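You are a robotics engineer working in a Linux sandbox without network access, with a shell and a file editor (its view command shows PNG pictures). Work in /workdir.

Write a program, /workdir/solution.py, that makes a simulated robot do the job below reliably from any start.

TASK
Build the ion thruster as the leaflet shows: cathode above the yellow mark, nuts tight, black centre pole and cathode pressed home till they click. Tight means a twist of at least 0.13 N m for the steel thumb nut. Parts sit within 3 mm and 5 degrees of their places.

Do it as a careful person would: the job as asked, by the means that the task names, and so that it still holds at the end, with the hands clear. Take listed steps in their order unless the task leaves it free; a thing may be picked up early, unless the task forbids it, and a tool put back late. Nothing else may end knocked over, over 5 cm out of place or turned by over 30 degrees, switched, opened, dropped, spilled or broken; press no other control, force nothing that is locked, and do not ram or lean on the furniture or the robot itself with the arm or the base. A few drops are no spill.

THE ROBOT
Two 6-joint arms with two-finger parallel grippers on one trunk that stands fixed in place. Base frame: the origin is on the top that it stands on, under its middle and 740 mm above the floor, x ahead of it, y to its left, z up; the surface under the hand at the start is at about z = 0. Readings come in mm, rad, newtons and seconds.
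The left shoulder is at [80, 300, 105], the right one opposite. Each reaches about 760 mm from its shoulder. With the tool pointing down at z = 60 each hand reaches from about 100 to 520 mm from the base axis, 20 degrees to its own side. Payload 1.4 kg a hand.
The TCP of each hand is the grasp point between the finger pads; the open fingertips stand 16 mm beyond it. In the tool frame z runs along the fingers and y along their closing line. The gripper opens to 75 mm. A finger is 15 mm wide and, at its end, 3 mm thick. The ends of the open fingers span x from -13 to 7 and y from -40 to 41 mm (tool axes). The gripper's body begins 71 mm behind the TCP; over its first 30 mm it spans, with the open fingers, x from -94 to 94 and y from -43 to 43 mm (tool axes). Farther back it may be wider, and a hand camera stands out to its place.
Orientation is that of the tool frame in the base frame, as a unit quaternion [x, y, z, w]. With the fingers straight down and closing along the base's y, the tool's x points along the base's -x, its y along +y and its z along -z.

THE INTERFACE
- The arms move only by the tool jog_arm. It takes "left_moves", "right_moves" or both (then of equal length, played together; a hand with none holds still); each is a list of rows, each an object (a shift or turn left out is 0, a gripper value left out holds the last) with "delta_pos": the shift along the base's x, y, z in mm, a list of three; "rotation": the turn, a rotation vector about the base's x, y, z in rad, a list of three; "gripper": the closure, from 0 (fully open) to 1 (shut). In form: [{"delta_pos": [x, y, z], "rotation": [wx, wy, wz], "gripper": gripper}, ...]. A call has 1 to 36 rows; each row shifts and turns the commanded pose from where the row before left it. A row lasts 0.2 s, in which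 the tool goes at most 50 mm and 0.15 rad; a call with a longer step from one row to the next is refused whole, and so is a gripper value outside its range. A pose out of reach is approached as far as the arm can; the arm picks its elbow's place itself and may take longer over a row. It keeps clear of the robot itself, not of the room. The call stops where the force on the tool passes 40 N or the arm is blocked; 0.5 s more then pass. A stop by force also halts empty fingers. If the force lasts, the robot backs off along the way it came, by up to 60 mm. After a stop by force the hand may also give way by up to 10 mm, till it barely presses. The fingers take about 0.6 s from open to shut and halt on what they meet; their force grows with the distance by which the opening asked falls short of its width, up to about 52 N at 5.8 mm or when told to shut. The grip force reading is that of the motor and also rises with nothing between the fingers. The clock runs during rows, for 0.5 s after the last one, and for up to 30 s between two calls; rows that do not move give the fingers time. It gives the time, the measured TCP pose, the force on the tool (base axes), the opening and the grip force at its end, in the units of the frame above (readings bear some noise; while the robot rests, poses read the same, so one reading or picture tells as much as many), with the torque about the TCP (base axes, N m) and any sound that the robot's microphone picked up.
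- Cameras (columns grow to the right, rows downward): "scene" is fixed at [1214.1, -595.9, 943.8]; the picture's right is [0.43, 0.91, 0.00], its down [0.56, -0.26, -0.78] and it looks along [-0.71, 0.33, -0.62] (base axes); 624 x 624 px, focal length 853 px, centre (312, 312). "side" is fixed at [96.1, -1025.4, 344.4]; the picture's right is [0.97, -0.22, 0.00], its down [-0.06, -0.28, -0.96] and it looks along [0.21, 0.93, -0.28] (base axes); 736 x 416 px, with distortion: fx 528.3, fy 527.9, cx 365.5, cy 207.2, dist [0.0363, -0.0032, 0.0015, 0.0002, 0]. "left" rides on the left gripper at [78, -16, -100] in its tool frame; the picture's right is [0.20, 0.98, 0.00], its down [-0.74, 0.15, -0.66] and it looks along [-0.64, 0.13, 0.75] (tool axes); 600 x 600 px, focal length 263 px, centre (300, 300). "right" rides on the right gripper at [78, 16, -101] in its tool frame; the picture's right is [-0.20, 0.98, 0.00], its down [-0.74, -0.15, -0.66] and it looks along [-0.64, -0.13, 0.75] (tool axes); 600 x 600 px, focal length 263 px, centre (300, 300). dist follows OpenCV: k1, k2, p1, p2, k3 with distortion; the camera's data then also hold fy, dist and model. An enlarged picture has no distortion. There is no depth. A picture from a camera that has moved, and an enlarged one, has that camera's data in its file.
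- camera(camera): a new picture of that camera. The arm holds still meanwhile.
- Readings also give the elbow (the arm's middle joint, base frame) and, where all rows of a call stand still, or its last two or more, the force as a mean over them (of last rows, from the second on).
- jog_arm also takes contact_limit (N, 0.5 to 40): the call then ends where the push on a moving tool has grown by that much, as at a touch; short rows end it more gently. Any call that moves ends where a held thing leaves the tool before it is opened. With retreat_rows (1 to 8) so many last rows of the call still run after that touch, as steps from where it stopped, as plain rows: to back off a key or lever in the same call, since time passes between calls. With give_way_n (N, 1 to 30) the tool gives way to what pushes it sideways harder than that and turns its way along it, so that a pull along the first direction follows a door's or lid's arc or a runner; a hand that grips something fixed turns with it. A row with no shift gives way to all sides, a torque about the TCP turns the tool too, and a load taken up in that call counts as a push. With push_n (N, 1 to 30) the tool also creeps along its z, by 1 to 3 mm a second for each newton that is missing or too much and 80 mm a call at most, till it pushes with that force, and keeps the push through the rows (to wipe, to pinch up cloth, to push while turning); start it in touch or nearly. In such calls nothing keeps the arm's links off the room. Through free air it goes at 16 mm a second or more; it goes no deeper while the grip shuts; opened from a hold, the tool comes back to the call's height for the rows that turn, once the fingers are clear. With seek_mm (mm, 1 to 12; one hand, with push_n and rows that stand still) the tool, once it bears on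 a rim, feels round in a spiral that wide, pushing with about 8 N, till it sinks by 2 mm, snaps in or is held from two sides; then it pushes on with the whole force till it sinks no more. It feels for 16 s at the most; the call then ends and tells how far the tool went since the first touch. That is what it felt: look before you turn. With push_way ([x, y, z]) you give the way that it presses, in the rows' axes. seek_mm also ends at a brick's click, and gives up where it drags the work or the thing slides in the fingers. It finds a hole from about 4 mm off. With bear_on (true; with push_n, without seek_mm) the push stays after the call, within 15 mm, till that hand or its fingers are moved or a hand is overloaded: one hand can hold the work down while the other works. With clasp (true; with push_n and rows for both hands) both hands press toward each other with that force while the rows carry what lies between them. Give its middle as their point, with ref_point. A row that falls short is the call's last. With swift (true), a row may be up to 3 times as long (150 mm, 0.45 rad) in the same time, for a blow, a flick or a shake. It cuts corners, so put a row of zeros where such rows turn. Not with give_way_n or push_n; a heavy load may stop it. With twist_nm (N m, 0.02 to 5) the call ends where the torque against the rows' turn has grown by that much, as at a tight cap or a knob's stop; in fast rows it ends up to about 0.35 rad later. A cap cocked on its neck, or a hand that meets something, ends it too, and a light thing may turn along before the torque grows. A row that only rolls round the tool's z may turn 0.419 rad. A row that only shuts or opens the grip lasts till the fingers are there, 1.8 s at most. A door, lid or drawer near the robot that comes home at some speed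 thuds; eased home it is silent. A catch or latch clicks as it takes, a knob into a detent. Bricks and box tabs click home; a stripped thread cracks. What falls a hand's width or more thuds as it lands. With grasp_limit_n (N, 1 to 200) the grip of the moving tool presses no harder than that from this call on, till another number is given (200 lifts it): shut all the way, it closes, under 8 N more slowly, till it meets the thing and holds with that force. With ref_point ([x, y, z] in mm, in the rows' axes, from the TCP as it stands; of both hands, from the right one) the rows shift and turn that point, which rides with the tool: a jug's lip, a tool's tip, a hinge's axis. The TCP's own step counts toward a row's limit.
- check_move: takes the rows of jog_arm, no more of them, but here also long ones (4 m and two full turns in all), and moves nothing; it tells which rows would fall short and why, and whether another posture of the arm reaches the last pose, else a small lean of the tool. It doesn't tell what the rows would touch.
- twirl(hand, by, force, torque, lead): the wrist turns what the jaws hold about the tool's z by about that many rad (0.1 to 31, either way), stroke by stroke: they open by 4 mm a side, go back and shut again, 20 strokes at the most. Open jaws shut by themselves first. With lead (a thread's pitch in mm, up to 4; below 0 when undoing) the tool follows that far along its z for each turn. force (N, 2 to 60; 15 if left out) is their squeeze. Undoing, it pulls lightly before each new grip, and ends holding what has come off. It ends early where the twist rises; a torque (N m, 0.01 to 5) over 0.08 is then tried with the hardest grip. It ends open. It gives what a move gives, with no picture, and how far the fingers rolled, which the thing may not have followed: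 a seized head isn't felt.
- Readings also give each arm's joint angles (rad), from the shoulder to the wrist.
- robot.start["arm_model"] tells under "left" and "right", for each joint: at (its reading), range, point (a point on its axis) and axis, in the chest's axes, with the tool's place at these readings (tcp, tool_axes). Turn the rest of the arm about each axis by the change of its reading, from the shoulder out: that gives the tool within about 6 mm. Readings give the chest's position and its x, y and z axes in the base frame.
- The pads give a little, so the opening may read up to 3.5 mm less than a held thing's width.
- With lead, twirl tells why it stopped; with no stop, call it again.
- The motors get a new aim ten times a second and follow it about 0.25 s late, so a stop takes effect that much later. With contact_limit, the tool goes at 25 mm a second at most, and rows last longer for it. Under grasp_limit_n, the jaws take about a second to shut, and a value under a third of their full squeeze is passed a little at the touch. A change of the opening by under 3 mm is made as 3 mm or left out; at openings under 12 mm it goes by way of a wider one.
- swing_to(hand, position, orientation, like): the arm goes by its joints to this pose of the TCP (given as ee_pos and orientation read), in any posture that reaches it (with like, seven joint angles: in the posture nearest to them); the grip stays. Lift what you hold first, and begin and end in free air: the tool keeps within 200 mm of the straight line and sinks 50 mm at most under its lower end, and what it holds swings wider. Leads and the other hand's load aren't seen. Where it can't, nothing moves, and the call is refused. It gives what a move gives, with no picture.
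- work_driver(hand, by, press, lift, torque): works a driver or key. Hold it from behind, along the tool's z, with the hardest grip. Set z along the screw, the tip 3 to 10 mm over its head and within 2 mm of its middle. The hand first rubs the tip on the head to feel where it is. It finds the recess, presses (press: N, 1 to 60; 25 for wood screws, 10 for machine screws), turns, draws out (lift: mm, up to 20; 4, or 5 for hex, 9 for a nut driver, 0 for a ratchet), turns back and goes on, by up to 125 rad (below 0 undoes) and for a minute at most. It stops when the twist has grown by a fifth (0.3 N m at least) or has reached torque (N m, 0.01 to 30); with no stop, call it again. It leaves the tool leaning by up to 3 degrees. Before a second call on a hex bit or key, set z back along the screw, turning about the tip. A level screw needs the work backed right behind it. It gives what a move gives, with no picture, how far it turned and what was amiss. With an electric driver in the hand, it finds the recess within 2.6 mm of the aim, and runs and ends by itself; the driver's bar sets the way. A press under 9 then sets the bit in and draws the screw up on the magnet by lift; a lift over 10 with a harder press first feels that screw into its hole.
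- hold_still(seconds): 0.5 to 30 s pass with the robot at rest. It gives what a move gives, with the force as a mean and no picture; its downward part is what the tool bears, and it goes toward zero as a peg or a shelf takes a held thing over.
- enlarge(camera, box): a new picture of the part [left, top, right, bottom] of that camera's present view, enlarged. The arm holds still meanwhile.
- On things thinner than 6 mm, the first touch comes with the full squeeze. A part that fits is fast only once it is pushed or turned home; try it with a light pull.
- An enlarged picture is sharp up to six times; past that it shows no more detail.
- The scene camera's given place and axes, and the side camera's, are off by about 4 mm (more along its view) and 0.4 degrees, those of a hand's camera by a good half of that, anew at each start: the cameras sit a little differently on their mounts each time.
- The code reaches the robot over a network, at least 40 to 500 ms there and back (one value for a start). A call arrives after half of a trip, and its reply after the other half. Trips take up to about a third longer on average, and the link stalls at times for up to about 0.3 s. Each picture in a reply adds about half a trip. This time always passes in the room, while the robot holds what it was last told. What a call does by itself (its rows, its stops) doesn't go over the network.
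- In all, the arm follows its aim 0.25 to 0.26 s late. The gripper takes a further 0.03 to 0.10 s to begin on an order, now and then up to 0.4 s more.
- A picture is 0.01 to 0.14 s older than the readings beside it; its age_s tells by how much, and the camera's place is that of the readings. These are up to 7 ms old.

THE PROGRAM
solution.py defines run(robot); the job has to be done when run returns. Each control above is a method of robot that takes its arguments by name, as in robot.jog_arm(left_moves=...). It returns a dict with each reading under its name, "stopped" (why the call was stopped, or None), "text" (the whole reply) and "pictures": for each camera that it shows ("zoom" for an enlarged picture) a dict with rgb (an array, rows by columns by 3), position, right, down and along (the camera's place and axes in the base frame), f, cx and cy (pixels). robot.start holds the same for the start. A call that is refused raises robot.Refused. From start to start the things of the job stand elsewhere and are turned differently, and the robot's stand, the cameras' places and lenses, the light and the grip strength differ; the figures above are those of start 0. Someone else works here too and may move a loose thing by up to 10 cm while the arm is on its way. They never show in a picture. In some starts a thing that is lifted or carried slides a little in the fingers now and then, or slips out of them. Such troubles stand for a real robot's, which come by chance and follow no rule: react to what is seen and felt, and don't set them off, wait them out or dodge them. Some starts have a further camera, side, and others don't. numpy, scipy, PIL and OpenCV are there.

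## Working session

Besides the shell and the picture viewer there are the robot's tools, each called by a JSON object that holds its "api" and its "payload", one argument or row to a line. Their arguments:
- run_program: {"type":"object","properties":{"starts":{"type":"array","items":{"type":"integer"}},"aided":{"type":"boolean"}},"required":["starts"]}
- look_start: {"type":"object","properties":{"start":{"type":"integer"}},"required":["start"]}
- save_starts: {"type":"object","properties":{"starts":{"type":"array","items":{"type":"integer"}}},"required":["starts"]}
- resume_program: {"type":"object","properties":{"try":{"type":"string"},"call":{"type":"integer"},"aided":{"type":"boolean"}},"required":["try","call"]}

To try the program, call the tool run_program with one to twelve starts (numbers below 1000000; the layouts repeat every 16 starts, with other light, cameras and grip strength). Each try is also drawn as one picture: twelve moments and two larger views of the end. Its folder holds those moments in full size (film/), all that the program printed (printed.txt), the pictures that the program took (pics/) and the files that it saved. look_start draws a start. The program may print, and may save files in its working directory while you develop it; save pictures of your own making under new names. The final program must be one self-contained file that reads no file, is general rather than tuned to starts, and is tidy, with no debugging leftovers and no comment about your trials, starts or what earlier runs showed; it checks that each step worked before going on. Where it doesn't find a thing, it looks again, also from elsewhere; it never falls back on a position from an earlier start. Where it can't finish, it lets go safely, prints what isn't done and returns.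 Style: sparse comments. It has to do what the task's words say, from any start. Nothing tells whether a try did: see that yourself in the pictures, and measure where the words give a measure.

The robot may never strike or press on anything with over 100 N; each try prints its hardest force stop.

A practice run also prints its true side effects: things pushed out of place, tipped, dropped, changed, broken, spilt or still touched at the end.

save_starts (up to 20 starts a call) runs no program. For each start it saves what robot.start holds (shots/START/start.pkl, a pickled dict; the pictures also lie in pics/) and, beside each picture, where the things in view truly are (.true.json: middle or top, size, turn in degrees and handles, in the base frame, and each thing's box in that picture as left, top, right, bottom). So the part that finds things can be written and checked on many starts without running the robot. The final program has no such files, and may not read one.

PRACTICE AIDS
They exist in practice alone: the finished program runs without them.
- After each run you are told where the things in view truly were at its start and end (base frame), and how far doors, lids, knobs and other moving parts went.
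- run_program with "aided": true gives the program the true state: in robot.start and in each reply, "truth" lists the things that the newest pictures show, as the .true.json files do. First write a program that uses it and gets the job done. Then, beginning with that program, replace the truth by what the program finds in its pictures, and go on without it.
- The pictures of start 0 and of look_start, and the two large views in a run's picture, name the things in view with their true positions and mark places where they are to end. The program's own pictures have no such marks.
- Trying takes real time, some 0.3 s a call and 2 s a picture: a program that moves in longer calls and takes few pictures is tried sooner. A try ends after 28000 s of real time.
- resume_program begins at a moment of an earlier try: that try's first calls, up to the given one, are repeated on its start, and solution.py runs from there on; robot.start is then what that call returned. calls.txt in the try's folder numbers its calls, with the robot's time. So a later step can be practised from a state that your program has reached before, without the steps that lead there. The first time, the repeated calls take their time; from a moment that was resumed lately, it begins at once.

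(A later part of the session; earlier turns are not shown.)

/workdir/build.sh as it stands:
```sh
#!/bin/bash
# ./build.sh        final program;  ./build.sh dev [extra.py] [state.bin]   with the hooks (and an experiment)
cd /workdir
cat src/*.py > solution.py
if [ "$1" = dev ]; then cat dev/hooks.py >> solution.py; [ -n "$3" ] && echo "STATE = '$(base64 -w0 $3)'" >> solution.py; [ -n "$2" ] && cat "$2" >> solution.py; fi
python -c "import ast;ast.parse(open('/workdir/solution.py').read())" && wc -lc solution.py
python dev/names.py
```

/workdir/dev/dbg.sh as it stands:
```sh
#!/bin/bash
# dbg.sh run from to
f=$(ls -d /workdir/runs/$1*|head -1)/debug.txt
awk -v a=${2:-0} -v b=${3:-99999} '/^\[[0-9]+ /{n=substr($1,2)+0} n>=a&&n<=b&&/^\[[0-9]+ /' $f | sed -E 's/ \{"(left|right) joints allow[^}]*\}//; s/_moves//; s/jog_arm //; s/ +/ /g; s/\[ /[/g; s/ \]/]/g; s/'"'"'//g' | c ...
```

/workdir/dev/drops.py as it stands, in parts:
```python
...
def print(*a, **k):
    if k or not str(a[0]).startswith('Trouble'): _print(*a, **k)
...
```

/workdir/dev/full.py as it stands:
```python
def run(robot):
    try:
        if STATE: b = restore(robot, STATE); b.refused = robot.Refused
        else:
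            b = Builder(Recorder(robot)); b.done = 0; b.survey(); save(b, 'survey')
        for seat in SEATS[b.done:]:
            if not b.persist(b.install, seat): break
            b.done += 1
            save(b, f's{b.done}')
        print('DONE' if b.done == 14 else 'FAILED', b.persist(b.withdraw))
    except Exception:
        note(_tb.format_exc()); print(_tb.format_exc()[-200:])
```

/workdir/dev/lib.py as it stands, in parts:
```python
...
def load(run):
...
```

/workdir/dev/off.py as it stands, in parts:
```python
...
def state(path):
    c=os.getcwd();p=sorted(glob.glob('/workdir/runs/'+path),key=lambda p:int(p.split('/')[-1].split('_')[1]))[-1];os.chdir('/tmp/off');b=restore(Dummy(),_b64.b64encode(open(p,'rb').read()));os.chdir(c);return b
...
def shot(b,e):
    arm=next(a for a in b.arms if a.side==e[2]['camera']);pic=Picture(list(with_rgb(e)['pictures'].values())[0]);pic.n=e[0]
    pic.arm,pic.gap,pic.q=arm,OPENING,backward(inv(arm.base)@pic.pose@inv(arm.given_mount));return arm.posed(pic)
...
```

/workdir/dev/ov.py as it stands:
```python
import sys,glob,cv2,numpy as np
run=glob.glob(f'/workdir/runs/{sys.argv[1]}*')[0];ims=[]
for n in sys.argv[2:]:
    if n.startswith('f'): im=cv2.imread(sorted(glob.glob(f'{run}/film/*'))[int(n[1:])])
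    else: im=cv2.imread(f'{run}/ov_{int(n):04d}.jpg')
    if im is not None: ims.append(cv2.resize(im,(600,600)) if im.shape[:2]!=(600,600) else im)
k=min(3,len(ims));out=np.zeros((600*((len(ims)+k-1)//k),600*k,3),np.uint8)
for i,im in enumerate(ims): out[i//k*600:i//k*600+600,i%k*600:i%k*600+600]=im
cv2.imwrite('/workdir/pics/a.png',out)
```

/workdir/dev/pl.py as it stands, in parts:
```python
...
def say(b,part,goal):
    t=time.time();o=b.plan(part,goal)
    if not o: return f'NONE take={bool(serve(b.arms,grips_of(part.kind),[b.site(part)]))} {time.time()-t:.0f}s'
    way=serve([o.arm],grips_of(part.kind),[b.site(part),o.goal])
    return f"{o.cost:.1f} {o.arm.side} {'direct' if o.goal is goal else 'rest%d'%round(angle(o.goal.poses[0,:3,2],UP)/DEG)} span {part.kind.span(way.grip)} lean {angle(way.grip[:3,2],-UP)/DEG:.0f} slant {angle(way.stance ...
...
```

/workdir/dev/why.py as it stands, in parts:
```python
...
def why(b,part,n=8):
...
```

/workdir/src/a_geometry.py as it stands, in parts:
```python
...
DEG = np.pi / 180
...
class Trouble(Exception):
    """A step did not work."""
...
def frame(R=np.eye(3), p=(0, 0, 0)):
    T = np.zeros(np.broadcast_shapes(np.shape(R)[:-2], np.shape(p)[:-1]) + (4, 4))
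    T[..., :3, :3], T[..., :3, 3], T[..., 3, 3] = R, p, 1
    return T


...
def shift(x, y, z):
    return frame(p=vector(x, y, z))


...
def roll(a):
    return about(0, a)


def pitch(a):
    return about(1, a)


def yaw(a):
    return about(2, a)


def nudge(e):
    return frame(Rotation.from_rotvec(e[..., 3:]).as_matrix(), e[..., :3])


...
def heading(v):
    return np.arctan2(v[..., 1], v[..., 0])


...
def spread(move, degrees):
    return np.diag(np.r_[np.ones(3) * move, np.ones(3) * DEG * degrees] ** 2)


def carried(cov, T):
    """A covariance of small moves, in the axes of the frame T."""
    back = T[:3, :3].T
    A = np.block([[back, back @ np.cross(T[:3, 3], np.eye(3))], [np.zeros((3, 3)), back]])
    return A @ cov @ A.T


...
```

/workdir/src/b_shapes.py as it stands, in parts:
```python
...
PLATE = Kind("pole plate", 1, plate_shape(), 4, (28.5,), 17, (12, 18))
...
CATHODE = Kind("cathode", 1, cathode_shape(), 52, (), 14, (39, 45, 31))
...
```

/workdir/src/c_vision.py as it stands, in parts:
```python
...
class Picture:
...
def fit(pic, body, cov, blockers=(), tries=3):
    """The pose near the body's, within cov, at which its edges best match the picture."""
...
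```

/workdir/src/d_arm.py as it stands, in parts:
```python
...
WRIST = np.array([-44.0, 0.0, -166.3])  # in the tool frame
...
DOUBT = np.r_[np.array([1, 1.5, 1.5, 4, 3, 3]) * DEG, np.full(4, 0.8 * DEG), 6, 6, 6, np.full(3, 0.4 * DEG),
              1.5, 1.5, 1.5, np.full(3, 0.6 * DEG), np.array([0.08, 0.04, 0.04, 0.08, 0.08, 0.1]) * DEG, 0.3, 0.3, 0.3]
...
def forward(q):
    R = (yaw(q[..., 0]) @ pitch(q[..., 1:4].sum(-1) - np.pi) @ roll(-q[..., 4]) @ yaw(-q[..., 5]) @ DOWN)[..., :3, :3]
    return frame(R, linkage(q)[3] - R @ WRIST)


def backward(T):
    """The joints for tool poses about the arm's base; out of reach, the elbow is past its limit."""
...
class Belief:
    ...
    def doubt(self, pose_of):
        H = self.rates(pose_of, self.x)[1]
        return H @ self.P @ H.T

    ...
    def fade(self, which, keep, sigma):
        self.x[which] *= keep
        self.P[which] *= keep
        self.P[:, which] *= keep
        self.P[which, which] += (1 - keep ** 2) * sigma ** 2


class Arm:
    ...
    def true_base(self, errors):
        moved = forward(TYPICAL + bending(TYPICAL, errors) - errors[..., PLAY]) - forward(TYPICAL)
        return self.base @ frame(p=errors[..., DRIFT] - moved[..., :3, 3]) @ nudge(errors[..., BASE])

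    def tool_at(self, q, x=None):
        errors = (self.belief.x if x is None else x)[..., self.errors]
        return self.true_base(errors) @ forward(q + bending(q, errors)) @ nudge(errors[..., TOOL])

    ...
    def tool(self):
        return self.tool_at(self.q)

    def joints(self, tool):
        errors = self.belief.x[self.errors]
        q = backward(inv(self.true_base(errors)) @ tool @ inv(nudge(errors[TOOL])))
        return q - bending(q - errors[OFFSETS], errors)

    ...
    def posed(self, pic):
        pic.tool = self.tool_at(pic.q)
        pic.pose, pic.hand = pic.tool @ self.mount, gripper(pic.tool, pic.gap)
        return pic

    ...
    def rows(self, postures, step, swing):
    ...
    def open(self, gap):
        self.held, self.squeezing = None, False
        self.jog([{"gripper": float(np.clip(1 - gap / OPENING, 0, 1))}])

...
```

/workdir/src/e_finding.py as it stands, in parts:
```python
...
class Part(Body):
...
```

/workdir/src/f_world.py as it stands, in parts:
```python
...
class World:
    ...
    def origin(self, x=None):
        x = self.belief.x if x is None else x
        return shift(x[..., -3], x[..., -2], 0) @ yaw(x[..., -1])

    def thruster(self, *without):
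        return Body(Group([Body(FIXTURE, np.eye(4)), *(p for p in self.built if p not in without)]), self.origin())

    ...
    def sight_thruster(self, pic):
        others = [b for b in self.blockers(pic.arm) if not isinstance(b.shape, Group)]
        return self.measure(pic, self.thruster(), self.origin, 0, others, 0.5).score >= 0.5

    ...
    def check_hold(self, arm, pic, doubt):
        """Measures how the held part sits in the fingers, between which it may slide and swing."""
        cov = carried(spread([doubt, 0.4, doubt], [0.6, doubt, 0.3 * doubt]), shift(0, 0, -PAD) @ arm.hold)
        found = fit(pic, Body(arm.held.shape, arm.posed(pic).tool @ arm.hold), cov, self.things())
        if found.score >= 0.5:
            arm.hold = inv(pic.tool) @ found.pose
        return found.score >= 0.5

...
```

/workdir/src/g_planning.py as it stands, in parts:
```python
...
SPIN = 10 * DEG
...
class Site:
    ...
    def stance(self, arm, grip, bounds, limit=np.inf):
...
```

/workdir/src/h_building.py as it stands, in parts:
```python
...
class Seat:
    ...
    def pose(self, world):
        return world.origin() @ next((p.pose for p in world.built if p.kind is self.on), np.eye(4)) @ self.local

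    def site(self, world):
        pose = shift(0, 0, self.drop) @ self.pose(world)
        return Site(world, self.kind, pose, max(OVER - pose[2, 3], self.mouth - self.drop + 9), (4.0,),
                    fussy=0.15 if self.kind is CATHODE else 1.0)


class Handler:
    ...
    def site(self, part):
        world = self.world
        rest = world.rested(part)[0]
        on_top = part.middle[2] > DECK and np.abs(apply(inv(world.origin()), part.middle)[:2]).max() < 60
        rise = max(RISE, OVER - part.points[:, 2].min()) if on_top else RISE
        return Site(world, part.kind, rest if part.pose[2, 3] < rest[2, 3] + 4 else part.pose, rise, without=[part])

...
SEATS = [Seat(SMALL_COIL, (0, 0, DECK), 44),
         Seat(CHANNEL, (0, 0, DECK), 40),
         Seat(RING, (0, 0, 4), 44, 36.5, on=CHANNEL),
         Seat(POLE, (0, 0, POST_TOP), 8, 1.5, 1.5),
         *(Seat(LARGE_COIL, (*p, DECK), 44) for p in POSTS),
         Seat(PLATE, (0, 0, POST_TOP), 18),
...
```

```bash
cd /workdir && python dev/ov.py 026_start22 738 747 755 757 759 762; dev/dbg.sh 026_start22 786 9999 220 | grep -vE "\] (mount|fetch|recover|search|relays|locate [a-z]|fit inspect match cathode 0.[0-6])" | cut -c1-160 | head -64
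```

```text
[788 2017s] tile 786 cathode []
[789 2019s] tile 789 cathode []
[790 2027s] {left: 27} [188.3 489.8 168.2] F [0.1 0.6 1.2] M [0. 0. -0.01] gap 75.0 0.0 
[791 2030s] {right: 12} [368.5 -301.1 164.2] F [-1.9 0.5 -2.4] M [-0.01 -0.04 0.] gap 75.0 0.0 
[792 2031s] {right: 1} [368.5 -301. 164.2] F [-1.3 0.8 -0.9] M [-0.01 0.02 0.] gap 75.0 0.0 
[793 2033s] fit sight_thruster measure thruster 0.68/786 [0.47 -0.01 -0.26 -0.16 0.22 -0.06] at [325. -155.1 -0.3] f=642
[794 2036s] scan 0.2s + [] - []
[796 2040s] fit inspect match cathode 0.92/208 [0.07 0.01 0.05 -0. 0.04 0.] at [338.1 -193.3 86.3] f=963
[796 2040s] tile 795 cathode [cathode@[349. -194. 110.] 0.92 tilt 25]
[796 2040s] locate -> [cathode@[349. -194. 110.]]
[796 2040s] plan cathode@[349. -194. 110.] site[323. -194. 92.]
[796 2040s] plan -> opt(cost=0.12 arm=right above=[0.34 0.18 1.46 1.4 0.01 0.02] part=cathode@[349. -194. 110.] goal=site[323. -194. 92.])
[797 2043s] {right: 6} [340.2 -200. 162.8] F [0.5 0.7 0.3] M [0.01 -0.01 -0.02] gap 75.0 0.0 
[798 2044s] fit recheck match cathode 0.70/198 [0.24 0.56 -0.04 -0.12 -0.11 -0.] at [338.2 -193.9 86.2] f=263
[799 2046s] fit inspect match cathode 0.94/199 [0.29 0.54 0.06 0.14 0.06 0.] at [338.2 -193.9 86.3] f=1214
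[799 2046s] scan 1.6s + [] - []
[799 2046s] grasp right cathode@[349. -194. 110.] [-2.5 0. 50.7 0. 168. 0.] opt(cost=0.05 above=[0.34 0.18 1.46 1.4 0.01 0.02] gap=28.00)
[800 2048s] {right: 1} [340.4 -200.1 162.8] F [0.7 0.4 0.2] M [0.01 -0.03 0.03] gap 28.3 0.0 
[801 2049s] {right: 1} [339.7 -202.1 164.1] F [-1. 0. 0.1] M [0.03 -0.02 0.01] gap 28.3 0.0 
[802 2050s] fit inspect match cathode 0.95/200 [0.29 -0.52 0.35 8.23 23.55 0.] at [338.6 -194.3 86.3] f=1518
[802 2050s] grasp TROUBLE a pose is out of reach
[802 2050s] install TROUBLE a pose is out of reach
[802 2050s] install seat cathode[39.5 0. 8.]
[802 2050s] locate -> [cathode@[350. -195. 110.]]
[802 2050s] plan cathode@[350. -195. 110.] site[323. -194. 92.]
[802 2050s] plan -> opt(cost=0.21 arm=right above=[0.32 0.09 1.57 1.31 -0.15 -0.54] part=cathode@[350. -195. 110.] goal=site[323. -194. 92.])
[803 2053s] {right: 8} [338.7 -204.4 161.6] F [-1.4 -0.5 -2.2] M [0.01 -0.02 -0.02] gap 28.3 0.2 
[804 2054s] scan 0.2s + [] - []
[804 2054s] grasp right cathode@[350. -194. 110.] [-3.7 0. 50.4 0. 162. 0.] opt(cost=0.09 above=[0.32 0.09 1.57 1.31 -0.15 -0.53] gap=28.00)
[805 2056s] {right: 1} [338.7 -204.5 161.6] F [-0.5 -0.1 0.] M [-0.02 -0.02 -0.03] gap 28.3 0.2 
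[806 2057s] {right: 1} [340. -201.2 163.2] F [-1.5 -1.8 -1.8] M [0.03 -0.02 0.02] gap 28.3 0.0 
[808 2060s] fit inspect match cathode 0.92/194 [0.07 1.61 0.14 19.49 15.81 0.] at [337.4 -192.1 86.1] f=963
[808 2060s] grasp TROUBLE a pose is out of reach
[808 2060s] install TROUBLE a pose is out of reach
[808 2060s] install seat cathode[39.5 0. 8.]
[808 2060s] locate -> [cathode@[348. -193. 110.]]
[808 2060s] plan cathode@[348. -193. 110.] site[323. -194. 92.]
[808 2060s] plan -> opt(cost=0.23 arm=right above=[0.37 0.09 1.57 1.32 0.16 0.47] part=cathode@[348. -193. 110.] goal=site[323. -194. 92.])
[809 2065s] {right: 14} [336.8 -200. 161.1] F [-0.4 -0.6 -1.1] M [0. -0.01 0.03] gap 28.3 0.1 
[810 2066s] scan 0.2s + [] - []
[810 2066s] grasp right cathode@[349. -195. 109.] [-3.7 0. 50.4 0. 162. 0.] opt(cost=0.08 above=[0.36 0.09 1.57 1.32 0.16 0.46] gap=28.00)
[811 2067s] {right: 1} [336.8 -199.9 161.1] F [-1.1 -0.1 -0.3] M [0.02 -0.01 0.03] gap 28.3 0.0 
[812 2068s] {right: 1} [336.5 -201.4 162.4] F [-0.4 0. -1.] M [0.01 0.01 0.02] gap 28.3 0.0 
[813 2069s] fit inspect match cathode 0.96/196 [0.15 -0.84 0.24 -2.85 24.64 -0.] at [338.3 -194.9 86.2] f=1435
[813 2069s] grasp TROUBLE a pose is out of reach
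[813 2069s] install TROUBLE a pose is out of reach
[813 2069s] install seat cathode[39.5 0. 8.]
[813 2069s] locate -> [cathode@[349. -195. 110.]]
[813 2069s] plan cathode@[349. -195. 110.] site[323. -194. 92.]
[813 2069s] plan -> opt(cost=0.36 arm=right above=[0.34 -0.23 1.96 0.89 -0.01 -0.05] part=cathode@[349. -195. 110.] goal=site[323. -194. 92.])
[814 2073s] {right: 8} [337.6 -203.7 151.] F [0.3 0.2 0.8] M [-0.01 0. -0.01] gap 28.3 0.1 
[815 2074s] scan 0.2s + [] - []
[815 2074s] grasp right cathode@[349. -195. 110.] [-7.1 0. 48.7 0. 144. 0.] opt(cost=0.10 above=[0.34 -0.23 1.96 0.89 -0.01 -0.05] gap=28.00)
[816 2075s] {right: 1} [337.5 -203.8 151.] F [0.9 1.1 0.1] M [-0.04 0.02 -0.01] gap 28.3 0.1 
[817 2076s] {right: 1} [338. -203.8 152.1] F [-0.2 0.2 -0.9] M [-0.01 -0.09 -0.03] gap 28.3 0.0 
[818 2077s] fit inspect match cathode 0.97/156 [0.31 0.66 0.51 9.79 22.57 0.01] at [338.4 -194.1 86.5] f=1178
[819 2080s] {right: 6, contact_limit: 12} [355. -202.8 138.6] F [1. 0.7 1.6] M [0. 0.04 -0.03] gap 28.3 0.0 
[820 2082s] fit inspect match cathode 0.96/199 [-0.04 1.01 -0.44 0.16 0.46 0.] at [337.9 -193.2 86.3] f=1253
[821 2083s] {right: 1, contact_limit: 12} [354.7 -199.5 129.5] F [-1.2 -0.1 -0.4] M [-0.01 -0.03 0.] gap 28.3 0.0 
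[822 2084s] {right: 1, contact_limit: 12} [355.1 -201.5 130.5] F [-1. 0.8 0.2] M [0. 0.01 -0.04] gap 28.3 0.0 
[823 2087s] {right: 1, grasp_limit_n: 50} [355.2 -201.8 130.5] F [-0.7 0.9 -0.2] M [0. 0. -0.01] gap 12.7 54.1 
[824 2091s] {right: 3} [355.6 -202.8 159.8] F [-0.8 0. -1.4] M [0. 0.01 0.] gap 12.7 54.1 
[824 2091s] bring right .
[825 2097s] {right: 9} [320.1 -204. 162.1] F [1.5 0.4 -0.1] M [-0.01 0.01 0.01] gap 12.7 53.9 
```

View /workdir/pics/a.png

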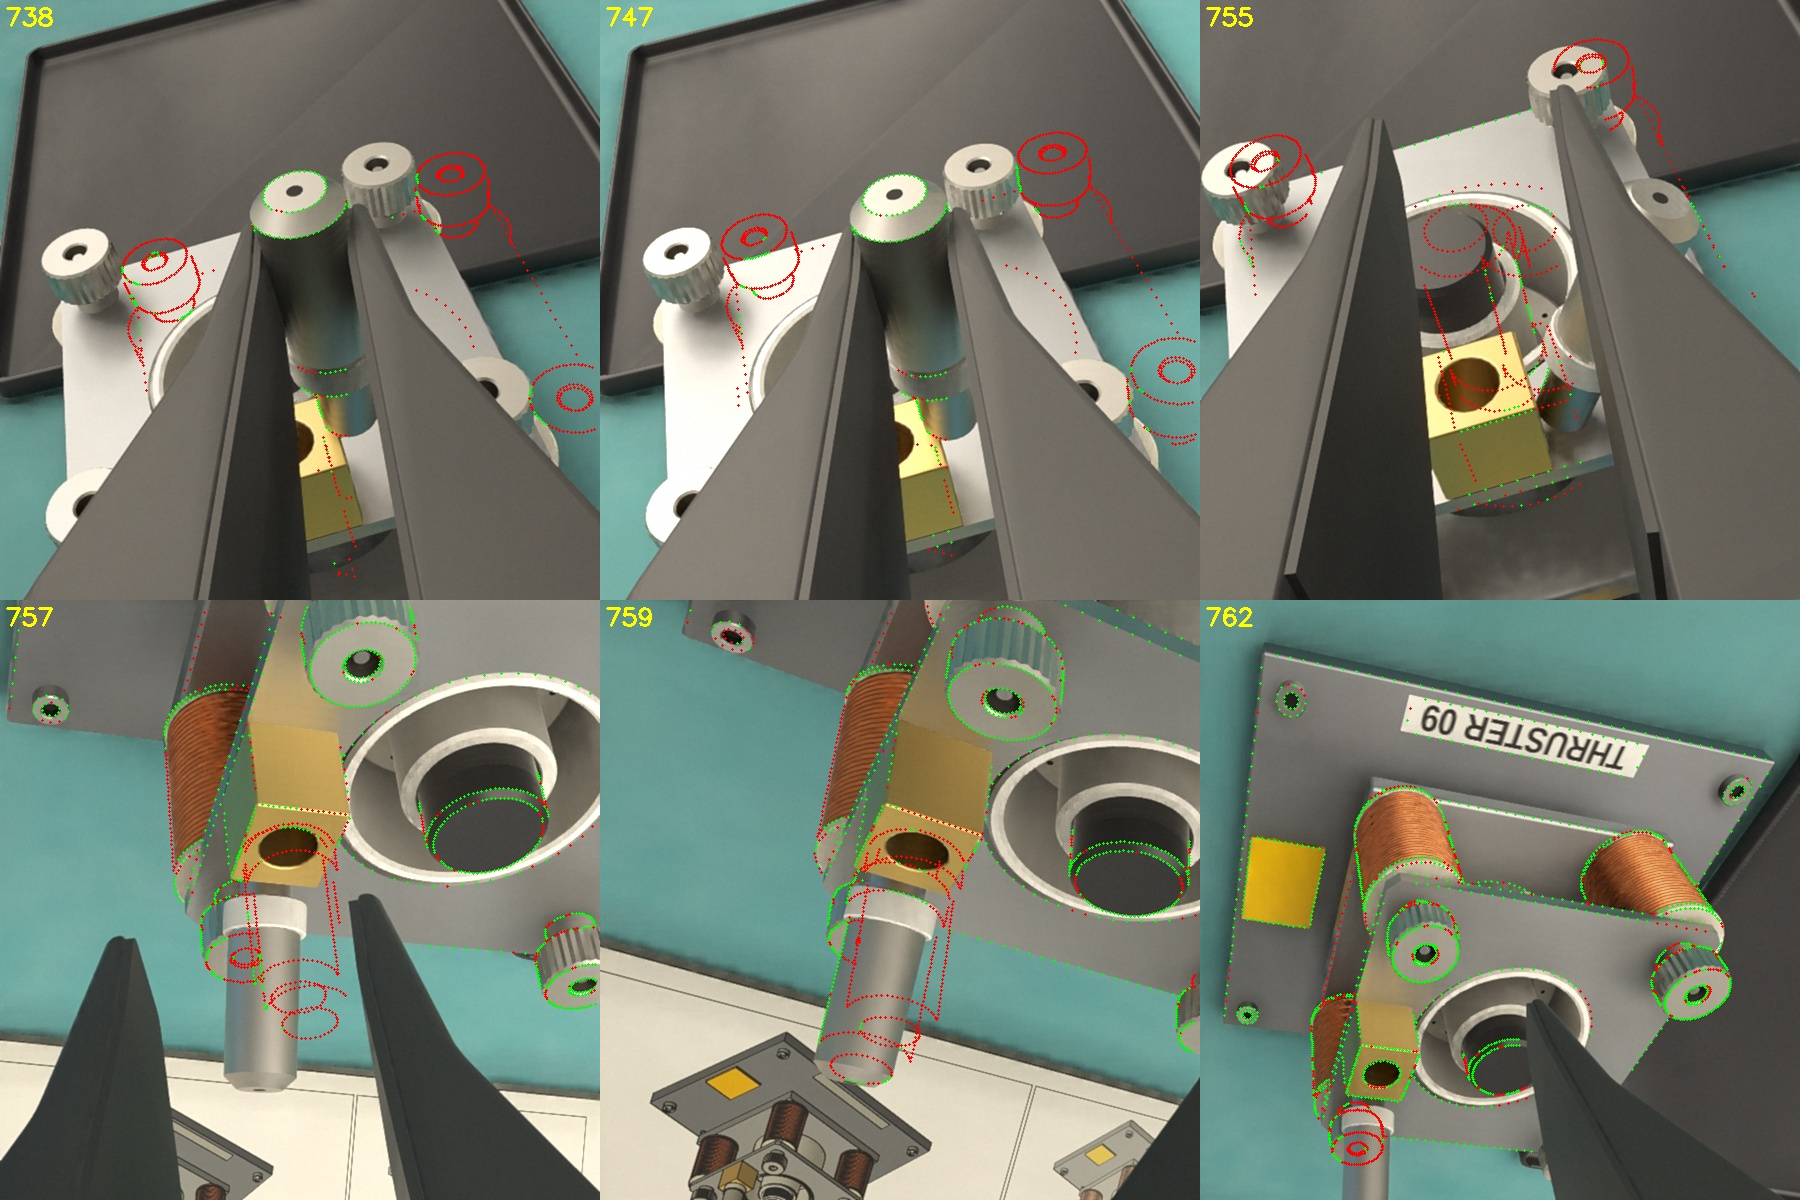

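```bash
cd /workdir && for d in runs/024_* runs/026_*; do awk -v d=$d '/install seat cathode/{c=1} c&&/bring -> /{a=$0} c&&/\] insert$/{i=1} i&&/fit sight_thruster/{sub(/.*above=/,"",a); sub(/.*thruster /,""); sub(/ at .*/,""); print substr(d,6), substr(a,1,40), $0; exit}' $d/debug.txt; done | sed -E 's/ +/ /g'; cat > dev/t.py <<'EOF'
from pl import *
from why import why
b=state('026_start17/state*s13*');w=b.world
import re
for l in open('/workdir/runs/026_start17/debug.txt'):
    if l.startswith('[704') and 'fit' in l: print(l[:150])
EOF
cd dev && python t.py
```

```text
026_start16 [-0.09 0.44 2.05 1.36 -1.41 0.85] ga 0.85/618 [-0.1 1.29 0.4 -0.1 0.07 -0.16]
026_start18 [-0.68 0.25 2.13 1.07 -1.3 1.37] ga 0.80/633 [-1.61 -0.56 0.73 -0. 0.44 0.03]
026_start19 [-0.92 0.07 1.93 0.06 0.03 0.03] ga 0.87/608 [ 0.31 -0.93 -0.57 -0.28 0.27 -0.12]
026_start20 [-0.24 0.24 2.15 0.9 -1.35 1.49] ga 0.84/694 [ 1.2 -0.85 0.91 0.02 0.08 -0.22]
026_start21 [ 0.8 -0.43 2.35 0.12 0.14 0.03] ga 0.76/904 [ 0.72 0.43 -2.32 -0.31 -0.01 -0.31]
026_start22 [-0.27 0.27 2.24 1.09 -1.44 1.17] ga 0.09/641 [ 3.6 5.06 -4.11 0.39 -0.25 -0.08]
026_start23 [ 0.05 0.33 2.02 0.67 -1.38 1.67] ga 0.86/664 [ 1.89 2.05 -1.6 -0.11 0.01 0.02]
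026_start24 [ 0.61 -0.46 2.35 0.15 -0.05 0.02] ga 0.76/908 [ 0.94 -1.01 -2.02 -0.3 -0.2 0.19]
026_start25 [ 0.62 -0.34 2.16 0.55 -0.07 -0.02] ga 0.79/961 [-0.33 0.19 0.22 -0.08 0.02 0.04]
026_start26 [-0.18 0.32 2.15 1.05 -1.43 1.15] ga 0.84/661 [ 0.76 -1.3 0.53 -0.13 0.17 -0.14]
026_start27 [ 0.06 -0.67 2.37 0.54 -0.06 -0.06] ga 0.83/692 [-0.66 0.02 -0.33 -0.1 0.09 0.15]
[704 1795s]   fit inspect match cathode 0.89/208 [-6.72  3.02  0.48 -1.37 -0.96 -0.01] at [ 646.  -321.4    8.6] f=1579

[704 1796s]   fit inspect match cathode 0.50/207 [ 6.85  1.64  7.68 -0.65 -8.05 -0.  ] at [ 646.7 -276.6   10.1] f=1579

[704 1796s]   fit inspect match cathode 0.49/207 [ 4.17  1.87  0.86 -0.23 -6.03 -0.  ] at [ 649.7 -270.2    8.1] f=1579
```

```bash
cd /workdir && sed -n '/^def load/,/^def overlay/p' dev/lib.py | head -40; cat > dev/t.py <<'EOF'
from pl import *
from why import why
for s in (22,26,16):
    b=state(f'026_start{s}/state*s13*');w=b.world;arm=b.arms[0]
    e=w.belief.x[arm.errors];sd=np.sqrt(np.diag(w.belief.P))[arm.errors]
    print(s,e[:10]/DEG,sd[:10]/DEG)
    q=np.array([-0.27,0.27,2.24,1.09,-1.44,1.17])
    print(np.sqrt(np.diag(w.belief.doubt(lambda x: inv(arm.tool_at(q,x)@arm.mount)@w.origin(x)@shift(0,0,90))))*[1,1,1,57,57,57])
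b=state('026_start17/state*s13*');w=b.world
ax=np.array([4,25.4,-0.6]);ax/=norm(ax)
p=Part(CATHODE,shift(646,-321.4,8.6)@yaw(heading(ax))@pitch(91.5*DEG));w.loose.append(p)
print(say(b,p,SEATS[-1].site(w))); why(b,p)
print(w.belief.x[b.arms[0].errors][:10]/DEG)
EOF
cd dev && python t.py
```

```text
def load(run):
    out=[];f=open(f'/workdir/runs/{run}/log.pkl','rb')
    while True:
        try: out.append(pickle.load(f))
        except Exception: break
    files=sorted((p for p in glob.glob(f'/workdir/runs/{run}/pics/*.png')),key=lambda p:int(p.split('/')[-1].split('_')[0]))
    rest=[p for p in files if not p.split('/')[-1].startswith('000_')]
    shots=[(k,v) for e in out[1:] for k,v in e[3]['pictures'].items()]
    for k,v in out[0][3]['pictures'].items(): v['file']=f'/workdir/runs/{run}/pics/000_{k}.png'
    if len(rest)!=len(shots): print('picture count differs',len(rest),len(shots))
    for (k,v),p in zip(shots[::-1],rest[::-1]): v['file']=p
    return out
def with_rgb(entry):
    reply=dict(entry[3]);reply['pictures']={k:dict(v,rgb=np.ascontiguousarray(cv2.imread(v['file'])[...,::-1])) for k,v in reply['pictures'].items()};return reply
def rgb(entry): return list(with_rgb(entry)['pictures'].values())[0]['rgb']
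def turn(x,y,z): return nudge(np.array([0,0,0,x,y,z],float))
import re
def views(run,pat,shape,most=4,every=1):
    L={e[0]:e for e in load(run)};V=[]
    for n,m in re.findall(rf'\[(\d+) \d+s\] +fit {pat}.* at \[(.*?)\]',open(f'/workdir/runs/{run}/debug.txt').read())[::every][:most]:
        p=np.array(m.split(),float);pic=Picture(list(with_rgb(L[int(n)])['pictures'].values())[0])
        c=pic.eye+pic.pose[:3,2]*norm(p+shape.middle-pic.eye)-shape.middle
        fs=[fit(pic,Body(shape,shift(*q)),spread(5,3),tries=3) for q in (p,c)];f=max(fs,key=lambda f:f.score*(f.count>100))
        if f.score>.45: V.append((pic,f.pose))
    return V
22 [ 0.46 -0.44  0.42 -6.12 -0.02  2.45  0.7  -0.08  1.33  0.73] [0.56 0.17 0.36 0.2  0.05 0.56 0.07 0.3  0.41 0.75]
[0.79 0.83 0.9  0.14 0.12 0.11]
26 [-0.3   0.55  0.8  -1.21 -1.44  3.2   0.24  0.07  0.86  0.11] [0.55 0.16 0.39 0.21 0.06 0.57 0.08 0.34 0.43 0.79]
[0.85 0.95 1.04 0.15 0.12 0.11]
16 [-0.17  0.41 -0.54  2.92 -0.64 -1.22  0.27  0.51  0.64  0.55] [0.55 0.17 0.39 0.23 0.06 0.57 0.08 0.32 0.43 0.71]
[0.86 0.95 0.91 0.14 0.12 0.11]
5.1 right rest92 span 52 lean 90 slant 40 17s
[ 650.04 -295.73    7.92] axis [ 0.16  0.99 -0.03] [('?', array([ 516., -380.,   -0.]))]
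right 1
1.2 0.4 3 -174.0 40.0 [ 1.19 10.  ] [array([ 473., -478.,   16.]), array([ 393., -138.,   53.])] [0.03 0.92 1.02 0.58 0.13 0.23]
left 0
[-0.02 -0.4  -0.33 -4.92 -0.15 -5.47  0.36  0.64  0.5   0.12]
```

```bash
cd /workdir && cat > dev/t.py <<'EOF'
from pl import *
b=state(f'026_start22/state*s13*');w=b.world;arm=b.arms[0]
L={e[0]:e for e in load('026_start22')}
for n in (738,740,747,755):
    pic=shot(b,L[n]);pic.gap=12.4 if n<750 else 22;arm.posed(pic)
    for cov in (spread(4,1.5),spread(8,2),carried(spread(3,3),inv(pic.tool@shift(*WRIST))@w.origin())):
        f=fit(pic,w.thruster(),cov,[])
        true=w.origin()@inv(f.pose)@pic.tool
        print(n,round(f.score,2),pic.q,(arm.joints(true)-pic.q)/DEG,(true-pic.tool)[:3,3])
print(L[737][3]['right_joint angles'],L[0][3]['arm_model']['right']['range'])
print(L[733][3]['text'][-600:])
EOF
cd dev && python t.py
```

```text
738 0.76 [-0.27  0.27  2.26  1.04 -1.44  1.21] [ 0.78  0.24 -0.12 -8.41 -0.16  8.18] [12.37  0.54 -3.62]
738 0.76 [-0.27  0.27  2.26  1.04 -1.44  1.21] [ 0.78  0.23 -0.12 -8.43 -0.16  8.19] [12.36  0.53 -3.62]
738 0.76 [-0.27  0.27  2.26  1.04 -1.44  1.21] [ 0.78  0.2  -0.08 -8.52 -0.16  8.27] [12.34  0.54 -3.61]
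740 0.78 [-0.27  0.27  2.26  1.01 -1.44  1.23] [ 0.77  0.28 -0.08 -8.43 -0.13  8.06] [12.23  0.59 -3.68]
740 0.78 [-0.27  0.27  2.26  1.01 -1.44  1.23] [ 0.78  0.28 -0.07 -8.45 -0.13  8.07] [12.23  0.59 -3.68]
740 0.77 [-0.27  0.27  2.26  1.01 -1.44  1.23] [ 0.77  0.26 -0.06 -8.48 -0.13  8.1 ] [12.22  0.59 -3.66]
747 0.74 [-0.27  0.29  2.24  1.08 -1.44  1.16] [ 0.82  0.16 -0.19 -7.9  -0.23  7.76] [11.79  0.86 -3.27]
747 0.74 [-0.27  0.29  2.24  1.08 -1.44  1.16] [ 0.82  0.16 -0.2  -7.88 -0.23  7.74] [11.79  0.85 -3.26]
747 0.73 [-0.27  0.29  2.24  1.08 -1.44  1.16] [ 0.82  0.12 -0.16 -7.98 -0.23  7.83] [11.77  0.86 -3.26]
755 0.78 [-0.27  0.26  2.23  1.12 -1.43  1.17] [ 0.86  1.2  -1.32 -5.03 -0.11  5.26] [12.27  0.88 -3.52]
755 0.78 [-0.27  0.26  2.23  1.12 -1.43  1.17] [ 0.85  1.19 -1.32 -5.04 -0.11  5.27] [12.26  0.87 -3.51]
755 0.79 [-0.27  0.26  2.23  1.12 -1.43  1.17] [ 0.81  0.47 -0.51 -6.84 -0.18  6.78] [11.63  0.83 -3.4 ]
[-0.274, 0.281, 0.0, 2.253, 1.054, 0.127, 1.185] [[-2.58309, 3.01942], [-1.53589, 2.05949], [0.0, 0.0], [0.03491, 3.05433], [-1.53589, 1.53589], [0.03491, 3.10669], [-2.05949, 2.05949]]
p: 36.1
left_grasp_force: 0.1
left_joint angles: [-0.997, -0.073, 0.0, 1.716, 1.408, 1.548, -0.03]
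left_elbow: [60.1, 301.0, 368.0]
right_ee_pos: [311.3, -195.0, 229.9]
right_orientation: [0.523, 0.541, 0.573, -0.324]
right_force: [-1.0, 0.5, -0.6]
right_ft_torque: [-0.01, -0.02, 0.0]
right_finger_gap: 12.4
right_grasp_force: 53.7
right_joint angles: [-0.278, -0.054, 0.0, 2.213, 1.166, 0.134, 1.098]
right_elbow: [66.0, -302.0, 369.0]
right joints allow a turn about the tool's z of: [0.873, -3.491]
chest position: [0.0, 0.2, 104.9]
chest axes: [[1.0, 0.0, 0.0], [0.0, 1.0, 0.0], [0.0, 0.0, 1.0]]
```

```bash
cd /workdir && cat > dev/t.py <<'EOF'
from pl import *
for s in (22,17,16,18,19,20,21,23,24,25,26,27):
    b=state(f'026_start{s}/state*s13*');w=b.world
    print(s,[(w.belief.x[a.errors][:6]/DEG).round(1) for a in b.arms], (b.arms[0].tool_at(np.array([-0.27,0.27,2.24,1.09,-1.44,1.17]))-b.arms[0].base@forward(np.array([-0.27,0.27,2.24,1.09,-1.44,1.17])))[:3,3].round(1))
s=22
b=state(f'026_start{s}/state*s13*');w=b.world;arm=b.arms[0]
L={e[0]:e for e in load(f'026_start{s}')};rows=[]
for n,sc,d in re.findall(r'\[(\d+) \d+s\] +fit sight_thruster measure thruster ([\d.]+)/\d+ \[(.*?)\]',open(f'/workdir/runs/026_start{s}/debug.txt').read()):
    e=L[int(n)]
    if e[2]['camera']!='right': continue
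    d0=list(e[3]['pictures'].values())[0];pose=Picture(dict(d0,rgb=np.zeros((9,9,3),np.uint8))).pose
    q=backward(inv(arm.base)@pose@inv(arm.given_mount));err=(arm.tool_at(q)-arm.base@forward(q))[:3,3]
    rows.append((norm(err),n,sc,q.round(2),err.round(1),np.array(d.split(),float)[:3]))
for r in sorted(rows,key=lambda r:-r[0])[:16]: print(*r[1:])
EOF
cd dev && python t.py
```

```text
22 [array([ 0.5, -0.4,  0.4, -6.1, -0. ,  2.4]), array([-0. ,  0.5, -0.6,  2.8, -1.3,  0.5])] [-20.1  -4.7   0.2]
17 [array([-0. , -0.4, -0.3, -4.9, -0.1, -5.5]), array([-0.2, -1.1,  1. ,  2.2, -0.2, -0.4])] [-19.2   4.7  -0.5]
16 [array([-0.2,  0.4, -0.5,  2.9, -0.6, -1.2]), array([ 0.1,  0.7, -0.8, -0. , -0.1, -0.3])] [ 8.1 -0.5  2.5]
18 [array([-0.5,  0.4,  0.6, -0.9, -1.5, -5.4]), array([-0.3,  1. ,  0.1, -0.7, -1.5, -0.4])] [-7.1 -1.7  2.6]
19 [array([ 0. , -0.3, -0.4, -4.3,  0.7, -2.2]), array([ 0. ,  0.4, -0. ,  1.1,  0.6, -1.8])] [-19.7   6.1  -2.3]
20 [array([-0. ,  0.2,  0.7, -0.7,  0.5, -3.2]), array([ 0.4, -0.2, -0.6,  5.1,  1.5,  1.4])] [-7.2  3.8 -0.6]
21 [array([-0.6,  0.3,  0.1,  1.1, -2.6,  2.1]), array([ 0.1, -0.1,  0.4, -3.9,  0.4, -1.8])] [ 8.1 -9.7  7.3]
23 [array([ 0.1,  0.4, -0.6,  5.4,  1.2, -2.2]), array([ 0.2,  0.5, -0.7, -2.2,  0.2, -0.8])] [11.6  5.8 -4.4]
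24 [array([ 0. ,  0.7, -0.4,  2.8,  1.1, -1.2]), array([-0.3, -0.1,  0.5, -2.7, -1.2, -2. ])] [ 5.8  4.2 -1.5]
25 [array([-0.3,  0.3, -0.4, -3.7, -2.6, -3.3]), array([ 0. ,  0.2, -0.4, -3.1, -1.5,  4.4])] [-13.1  -7.1   7.2]
26 [array([-0.3,  0.6,  0.8, -1.2, -1.4,  3.2]), array([-0. ,  0.7, -1. ,  4.8, -0.8, -2.2])] [-0.5 -8.4  4.6]
27 [array([-0.1, -0.3,  0.8, -3. ,  0.1,  1. ]), array([ 0.2,  0.7, -0.7, -2.7,  0.6, -1.1])] [-11.7  -1.1  -0.5]
55 0.84 [ 0.96 -0.11  1.77  1.43 -0.02 -0.13] [-14.   16.9   1. ] [-1.5   0.63 -0.41]
755 0.16 [-0.27  0.26  2.23  1.12 -1.43  1.17] [-20.1  -4.7   0.1] [-0.94 -5.61  1.8 ]
747 0.09 [-0.27  0.29  2.24  1.08 -1.44  1.16] [-20.1  -4.7   0.1] [ 0.63  5.96 -0.02]
745 0.13 [-0.28  0.29  2.24  1.1  -1.43  1.15] [-20.1  -4.7  -0.1] [-1.17 -4.58  0.82]
738 0.09 [-0.27  0.27  2.26  1.04 -1.44  1.21] [-20.1  -4.7   0.6] [ 3.6   5.06 -4.11]
743 0.11 [-0.27  0.28  2.26  1.04 -1.44  1.2 ] [-20.   -4.7   0.5] [-0.34 -5.46  0.25]
740 0.08 [-0.27  0.27  2.26  1.01 -1.44  1.23] [-19.9  -4.7   0.8] [-0.14  4.46 -0.27]
826 0.77 [ 0.37 -0.32  2.    0.9   0.04  0.02] [-6.4  6.8 13.8] [ 0.19 -0.28 -0.23]
837 0.72 [ 0.37 -0.3   2.    0.89  0.05  0.02] [-6.1  6.8 13.5] [ 0.54  0.08 -0.17]
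832 0.74 [ 0.38 -0.3   2.05  0.85  0.05  0.03] [-6.1  7.  13.4] [-0.07  0.08 -0.34]
759 0.59 [ 0.66 -0.27  1.8   1.38 -0.02 -0.12] [-8.4 12.4  6. ] [0.56 1.01 0.48]
830 0.74 [ 0.38 -0.29  2.04  0.86  0.05  0.03] [-6.   7.1 13.1] [ 0.36  0.23 -0.06]
639 0.84 [ 0.77  0.16  1.63  1.46 -0.01 -1.67] [-9.7 12.3  2.4] [0.77 0.19 0.83]
587 0.80 [ 0.77  0.15  1.63  1.47 -0.01 -1.67] [-9.7 12.3  2.4] [1.88 1.23 0.61]
574 0.80 [ 0.64  0.07  1.65  1.25  0.   -0.05] [-7.9 13.   4.2] [0.4  0.18 0.28]
583 0.77 [ 0.63  0.13  1.61  1.29 -0.01 -0.05] [-7.6 13.   2.7] [ 0.31 -0.47  0.55]
```

```bash
cd /workdir && dev/e <<'EOF'
sub('d_arm','''# What the readings don't know of an arm: joint offsets, sag, the places of base and tool, and play.
OFFSETS, SAG, BASE, TOOL, PLAY, DRIFT = slice(0, 6), slice(6, 10), slice(10, 16), slice(16, 22), slice(22, 28), slice(28, 31)
''','''# What the readings don't know of an arm: joint offsets, sag, the places of base and tool, play, and a shift with the wrist folded.
OFFSETS, SAG, BASE, TOOL, PLAY, DRIFT, FOLD = (slice(*ends) for ends in pairwise((0, 6, 10, 16, 22, 28, 31, 34)))
''')
sub('d_arm','* DEG, 0.3, 0.3, 0.3]','* DEG, 0.3, 0.3, 0.3, 6, 6, 6]')
sub('a_geometry','import cycle, islice, product','import cycle, islice, pairwise, product')
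sub('d_arm','''class Belief:''','''def folding(q, errors):
    return frame(p=errors[..., FOLD] * (q[..., 4:5] / 1.45) ** 8)


class Belief:''')
sub('d_arm','''        return self.true_base(errors) @ forward(q''','''        return folding(q, errors) @ self.true_base(errors) @ forward(q''')
sub('d_arm','''        q = backward(inv(self.true_base(errors)) @ tool @ inv(nudge(errors[TOOL])))
''','''        base, flange = inv(self.true_base(errors)), tool @ inv(nudge(errors[TOOL]))
        q = backward(base @ flange)
        if norm(errors[FOLD]) > 0.1:
            q = backward(base @ folding(q, -errors) @ flange)
''')
sub('d_arm','''        keep = 0.9 * np.exp(-np.abs(self.q - before).sum() / 0.6)
        self.belief.fade(self.errors[PLAY.start:], keep, DOUBT[PLAY.start:])
''','''        moved, loose = np.abs(self.q - before), np.r_[PLAY, DRIFT]
        self.belief.fade(self.errors[loose], 0.9 * np.exp(-moved.sum() / 0.6), DOUBT[loose])
        self.belief.fade(self.errors[FOLD], np.exp(-(moved[4] / 0.4) ** 2), DOUBT[FOLD])
''')
sub('h_building','''        return self.world.sight_thruster(pic) & self.world.check_hold(arm, pic, 1.0)
''','''        if not self.world.sight_thruster(pic):
            arm.belief.fade(arm.errors[DRIFT], 0, 5.0)
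            if not self.world.sight_thruster(pic):
                return False
        self.sighted = True
        return self.world.check_hold(arm, pic, 1.0)
''')
sub('h_building','''        self.spin = frame((inv(seat.pose(world)) @ stance.pose)[:3, :3])
''','''        self.spin, self.sighted = frame((inv(seat.pose(world)) @ stance.pose)[:3, :3]), False
''')
sub('h_building','''< 1.2 * DEG:
                return
''','''< 1.2 * DEG:
                return
        if not self.sighted:
            raise Trouble(f"the seat of the {self.seat.kind.name} does not show")
''')
sub('f_world','''        if part.upright:
            return shift(*part.pose[:2, 3]''','''        if part.pose[2, 2] > 0.99:
            return shift(*part.pose[:2, 3]''')
sub('g_planning','''    ends = [shift(0, 0, kind.height / 2) @ roll(np.array([90, -90]) * DEG) @ shift(0, 0, 2)] * (kind is not PLATE)
''','''    ends = [shift(0, 0, kind.height / 2) @ yaw(spin) @ roll(np.array([90, -90]) * DEG) @ shift(0, 0, 2)
            for spin in np.arange(0, 1, 0.25) * SPIN if kind is not PLATE]
''')
EOF
python --version; grep -c "MISS False" runs/02[46]*/debug.txt | grep -v ":0"; grep -h -B2 "MISS False" runs/026*/debug.txt | grep -E "fit" | awk '{print $4,$5,$6,$7,$8}' | head -40
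cat >> dev/off.py <<'EOF'
_state0=state
def state(path):
    b=_state0(path);B=b.world.belief;b.world.__dict__.setdefault('fumbles',[])
    upgrade(b);return b
EOF
cat >> dev/hooks.py <<'EOF'
def upgrade(b):
    B = b.world.belief
    if len(B.x) == 65:
        N = Belief(); idx = np.r_[0:31, 34:65, 68:71]; N.x[idx] = B.x; N.P[np.ix_(idx, idx)] = B.P; B.x, B.P = N.x, N.P
        for a in b.arms: a.errors = np.arange(len(DOUBT)) + len(DOUBT) * (a.side == "right")
EOF
sed -i 's/b.refused = robot.Refused/b.refused = robot.Refused; upgrade(b)/' dev/full.py; cat dev/drops.py dev/full.py > dev/exp_drop.py
cat > dev/t.py <<'EOF'
from pl import *
from why import why
b=state('026_start17/state*s13*');w=b.world
for x,z,h in ((646,8.6,81),(646,7.5,81),(656,8.6,81),(666,8.6,81),(646,8.6,60),(646,8.6,110),(646,8.6,40),(646,8.6,0)):
    p=Part(CATHODE,shift(x+4,-296,z-.7)@yaw(h*DEG)@pitch(91.5*DEG)@yaw(x*1.0)@shift(0,0,-26));w.loose.append(p)
    print(x,z,h,say(b,p,SEATS[-1].site(w))); w.loose.remove(p)
EOF
./build.sh; cd dev; python t.py
```

```text
Python 3.13.15
runs/024_start6/debug.txt:9
runs/026_start22/debug.txt:5
sight_thruster measure thruster 0.09/641 [
look check_hold cathode 0.84/100 [-0.21
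sight_thruster measure thruster 0.08/677 [-0.14
look check_hold cathode 0.87/101 [-0.15
sight_thruster measure thruster 0.11/639 [-0.34
look check_hold cathode 0.88/100 [
sight_thruster measure thruster 0.13/665 [-1.17
look check_hold cathode 0.91/101 [-0.
sight_thruster measure thruster 0.09/686 [
look check_hold cathode 0.88/100 [
 1985 93973 solution.py
unused local add {'votes'}
unused local __init__ {'limit'}
646 8.6 81 5.0 right rest92 span 52 lean 90 slant 37 17s
646 7.5 81 5.0 right rest92 span 52 lean 90 slant 37 16s
656 8.6 81 5.2 right rest92 span 52 lean 90 slant 39 16s
666 8.6 81 5.6 right rest92 span 52 lean 90 slant 39 17s
646 8.6 60 7.1 right rest92 span 52 lean 90 slant 39 16s
646 8.6 110 5.0 right rest92 span 52 lean 90 slant 39 17s
646 8.6 40 NONE take=False 0s
646 8.6 0 NONE take=False 0s
```

```bash
cd /workdir && ./build.sh dev dev/full.py runs/026_start17/state_699_s13.bin
```

```text
   2133 1640160 solution.py
unused local add {'votes'}
unused local __init__ {'limit'}
```

{"api": "resume_program", "payload": {
  "try": "026_start17",
  "call": 699
}}

```text
start 17: the program ran to its end; ended at 1195 s after 64 calls; force stops 0; side effects: none; picture: runs/027_start17/film.png
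truly, at the start (base frame, mm): small coil middle [235.0, 80.0, 23.0], turned -32.0 degrees; ceramic channel middle [418.0, -337.0, 28.0], turned -68.0 degrees; anode ring middle [542.0, -281.0, 13.0], turned -68.0 degrees; large coil middle [171.0, 120.0, 26.0], turned -32.0 degrees; large coil middle [298.0, 40.0, 26.0], turned -32.0 degrees; large coil middle [241.0, 165.0, 26.0], turned -32.0 degrees; large coil middle [309.0, 122.0, 26.0], turned -32.0 degrees; pole plate middle [571.0, -402.0, 16.0], turned -68.0 degrees; steel thumb nut middle [127.0, 56.0, 12.0], turned -32.0 degrees; steel thumb nut middle [171.0, 28.0, 12.0], turned -32.0 degrees; steel thumb nut middle [215.0, 0.0, 12.0], turned -32.0 degrees; steel thumb nut middle [259.0, -28.0, 12.0], turned -32.0 degrees; centre pole middle [445.0, -415.0, 12.0], turned -68.0 degrees; hollow cathode middle [622.0, -289.0, 12.0], turned -14.0 degrees; blue kit tray middle [508.0, -379.0, 6.0], turned -68.0 degrees; cathode holder middle [470.0, -478.0, 16.0], turned -68.0 degrees
truly, at the end (base frame, mm): small coil middle [392.0, -139.0, 57.0], turned -72.0 degrees; ceramic channel middle [392.0, -139.0, 62.0], turned -37.0 degrees; anode ring middle [392.0, -139.0, 51.0], turned -37.0 degrees; large coil middle [388.0, -192.0, 60.0], turned -31.0 degrees; large coil middle [446.0, -143.0, 60.0], turned -63.0 degrees; large coil middle [338.0, -136.0, 60.0], turned -82.0 degrees; large coil middle [396.0, -86.0, 60.0], turned -42.0 degrees; pole plate middle [392.0, -139.0, 94.0], turned -49.0 degrees; steel thumb nut middle [388.0, -193.0, 94.0], turned -109.0 degrees; steel thumb nut middle [338.0, -135.0, 94.0], turned -86.0 degrees; steel thumb nut middle [396.0, -85.0, 94.0], turned -72.0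 degrees; steel thumb nut middle [445.0, -143.0, 94.0], turned -62.0 degrees; centre pole middle [392.0, -139.0, 90.0], turned -27.0 degrees; hollow cathode middle [418.0, -169.0, 116.0], turned -138.0 degrees; cathode holder middle [470.0, -478.0, 16.0], turned -68.0 degrees; blue kit tray middle [508.0, -379.0, 6.0], turned -68.0 degrees
DONE True
```

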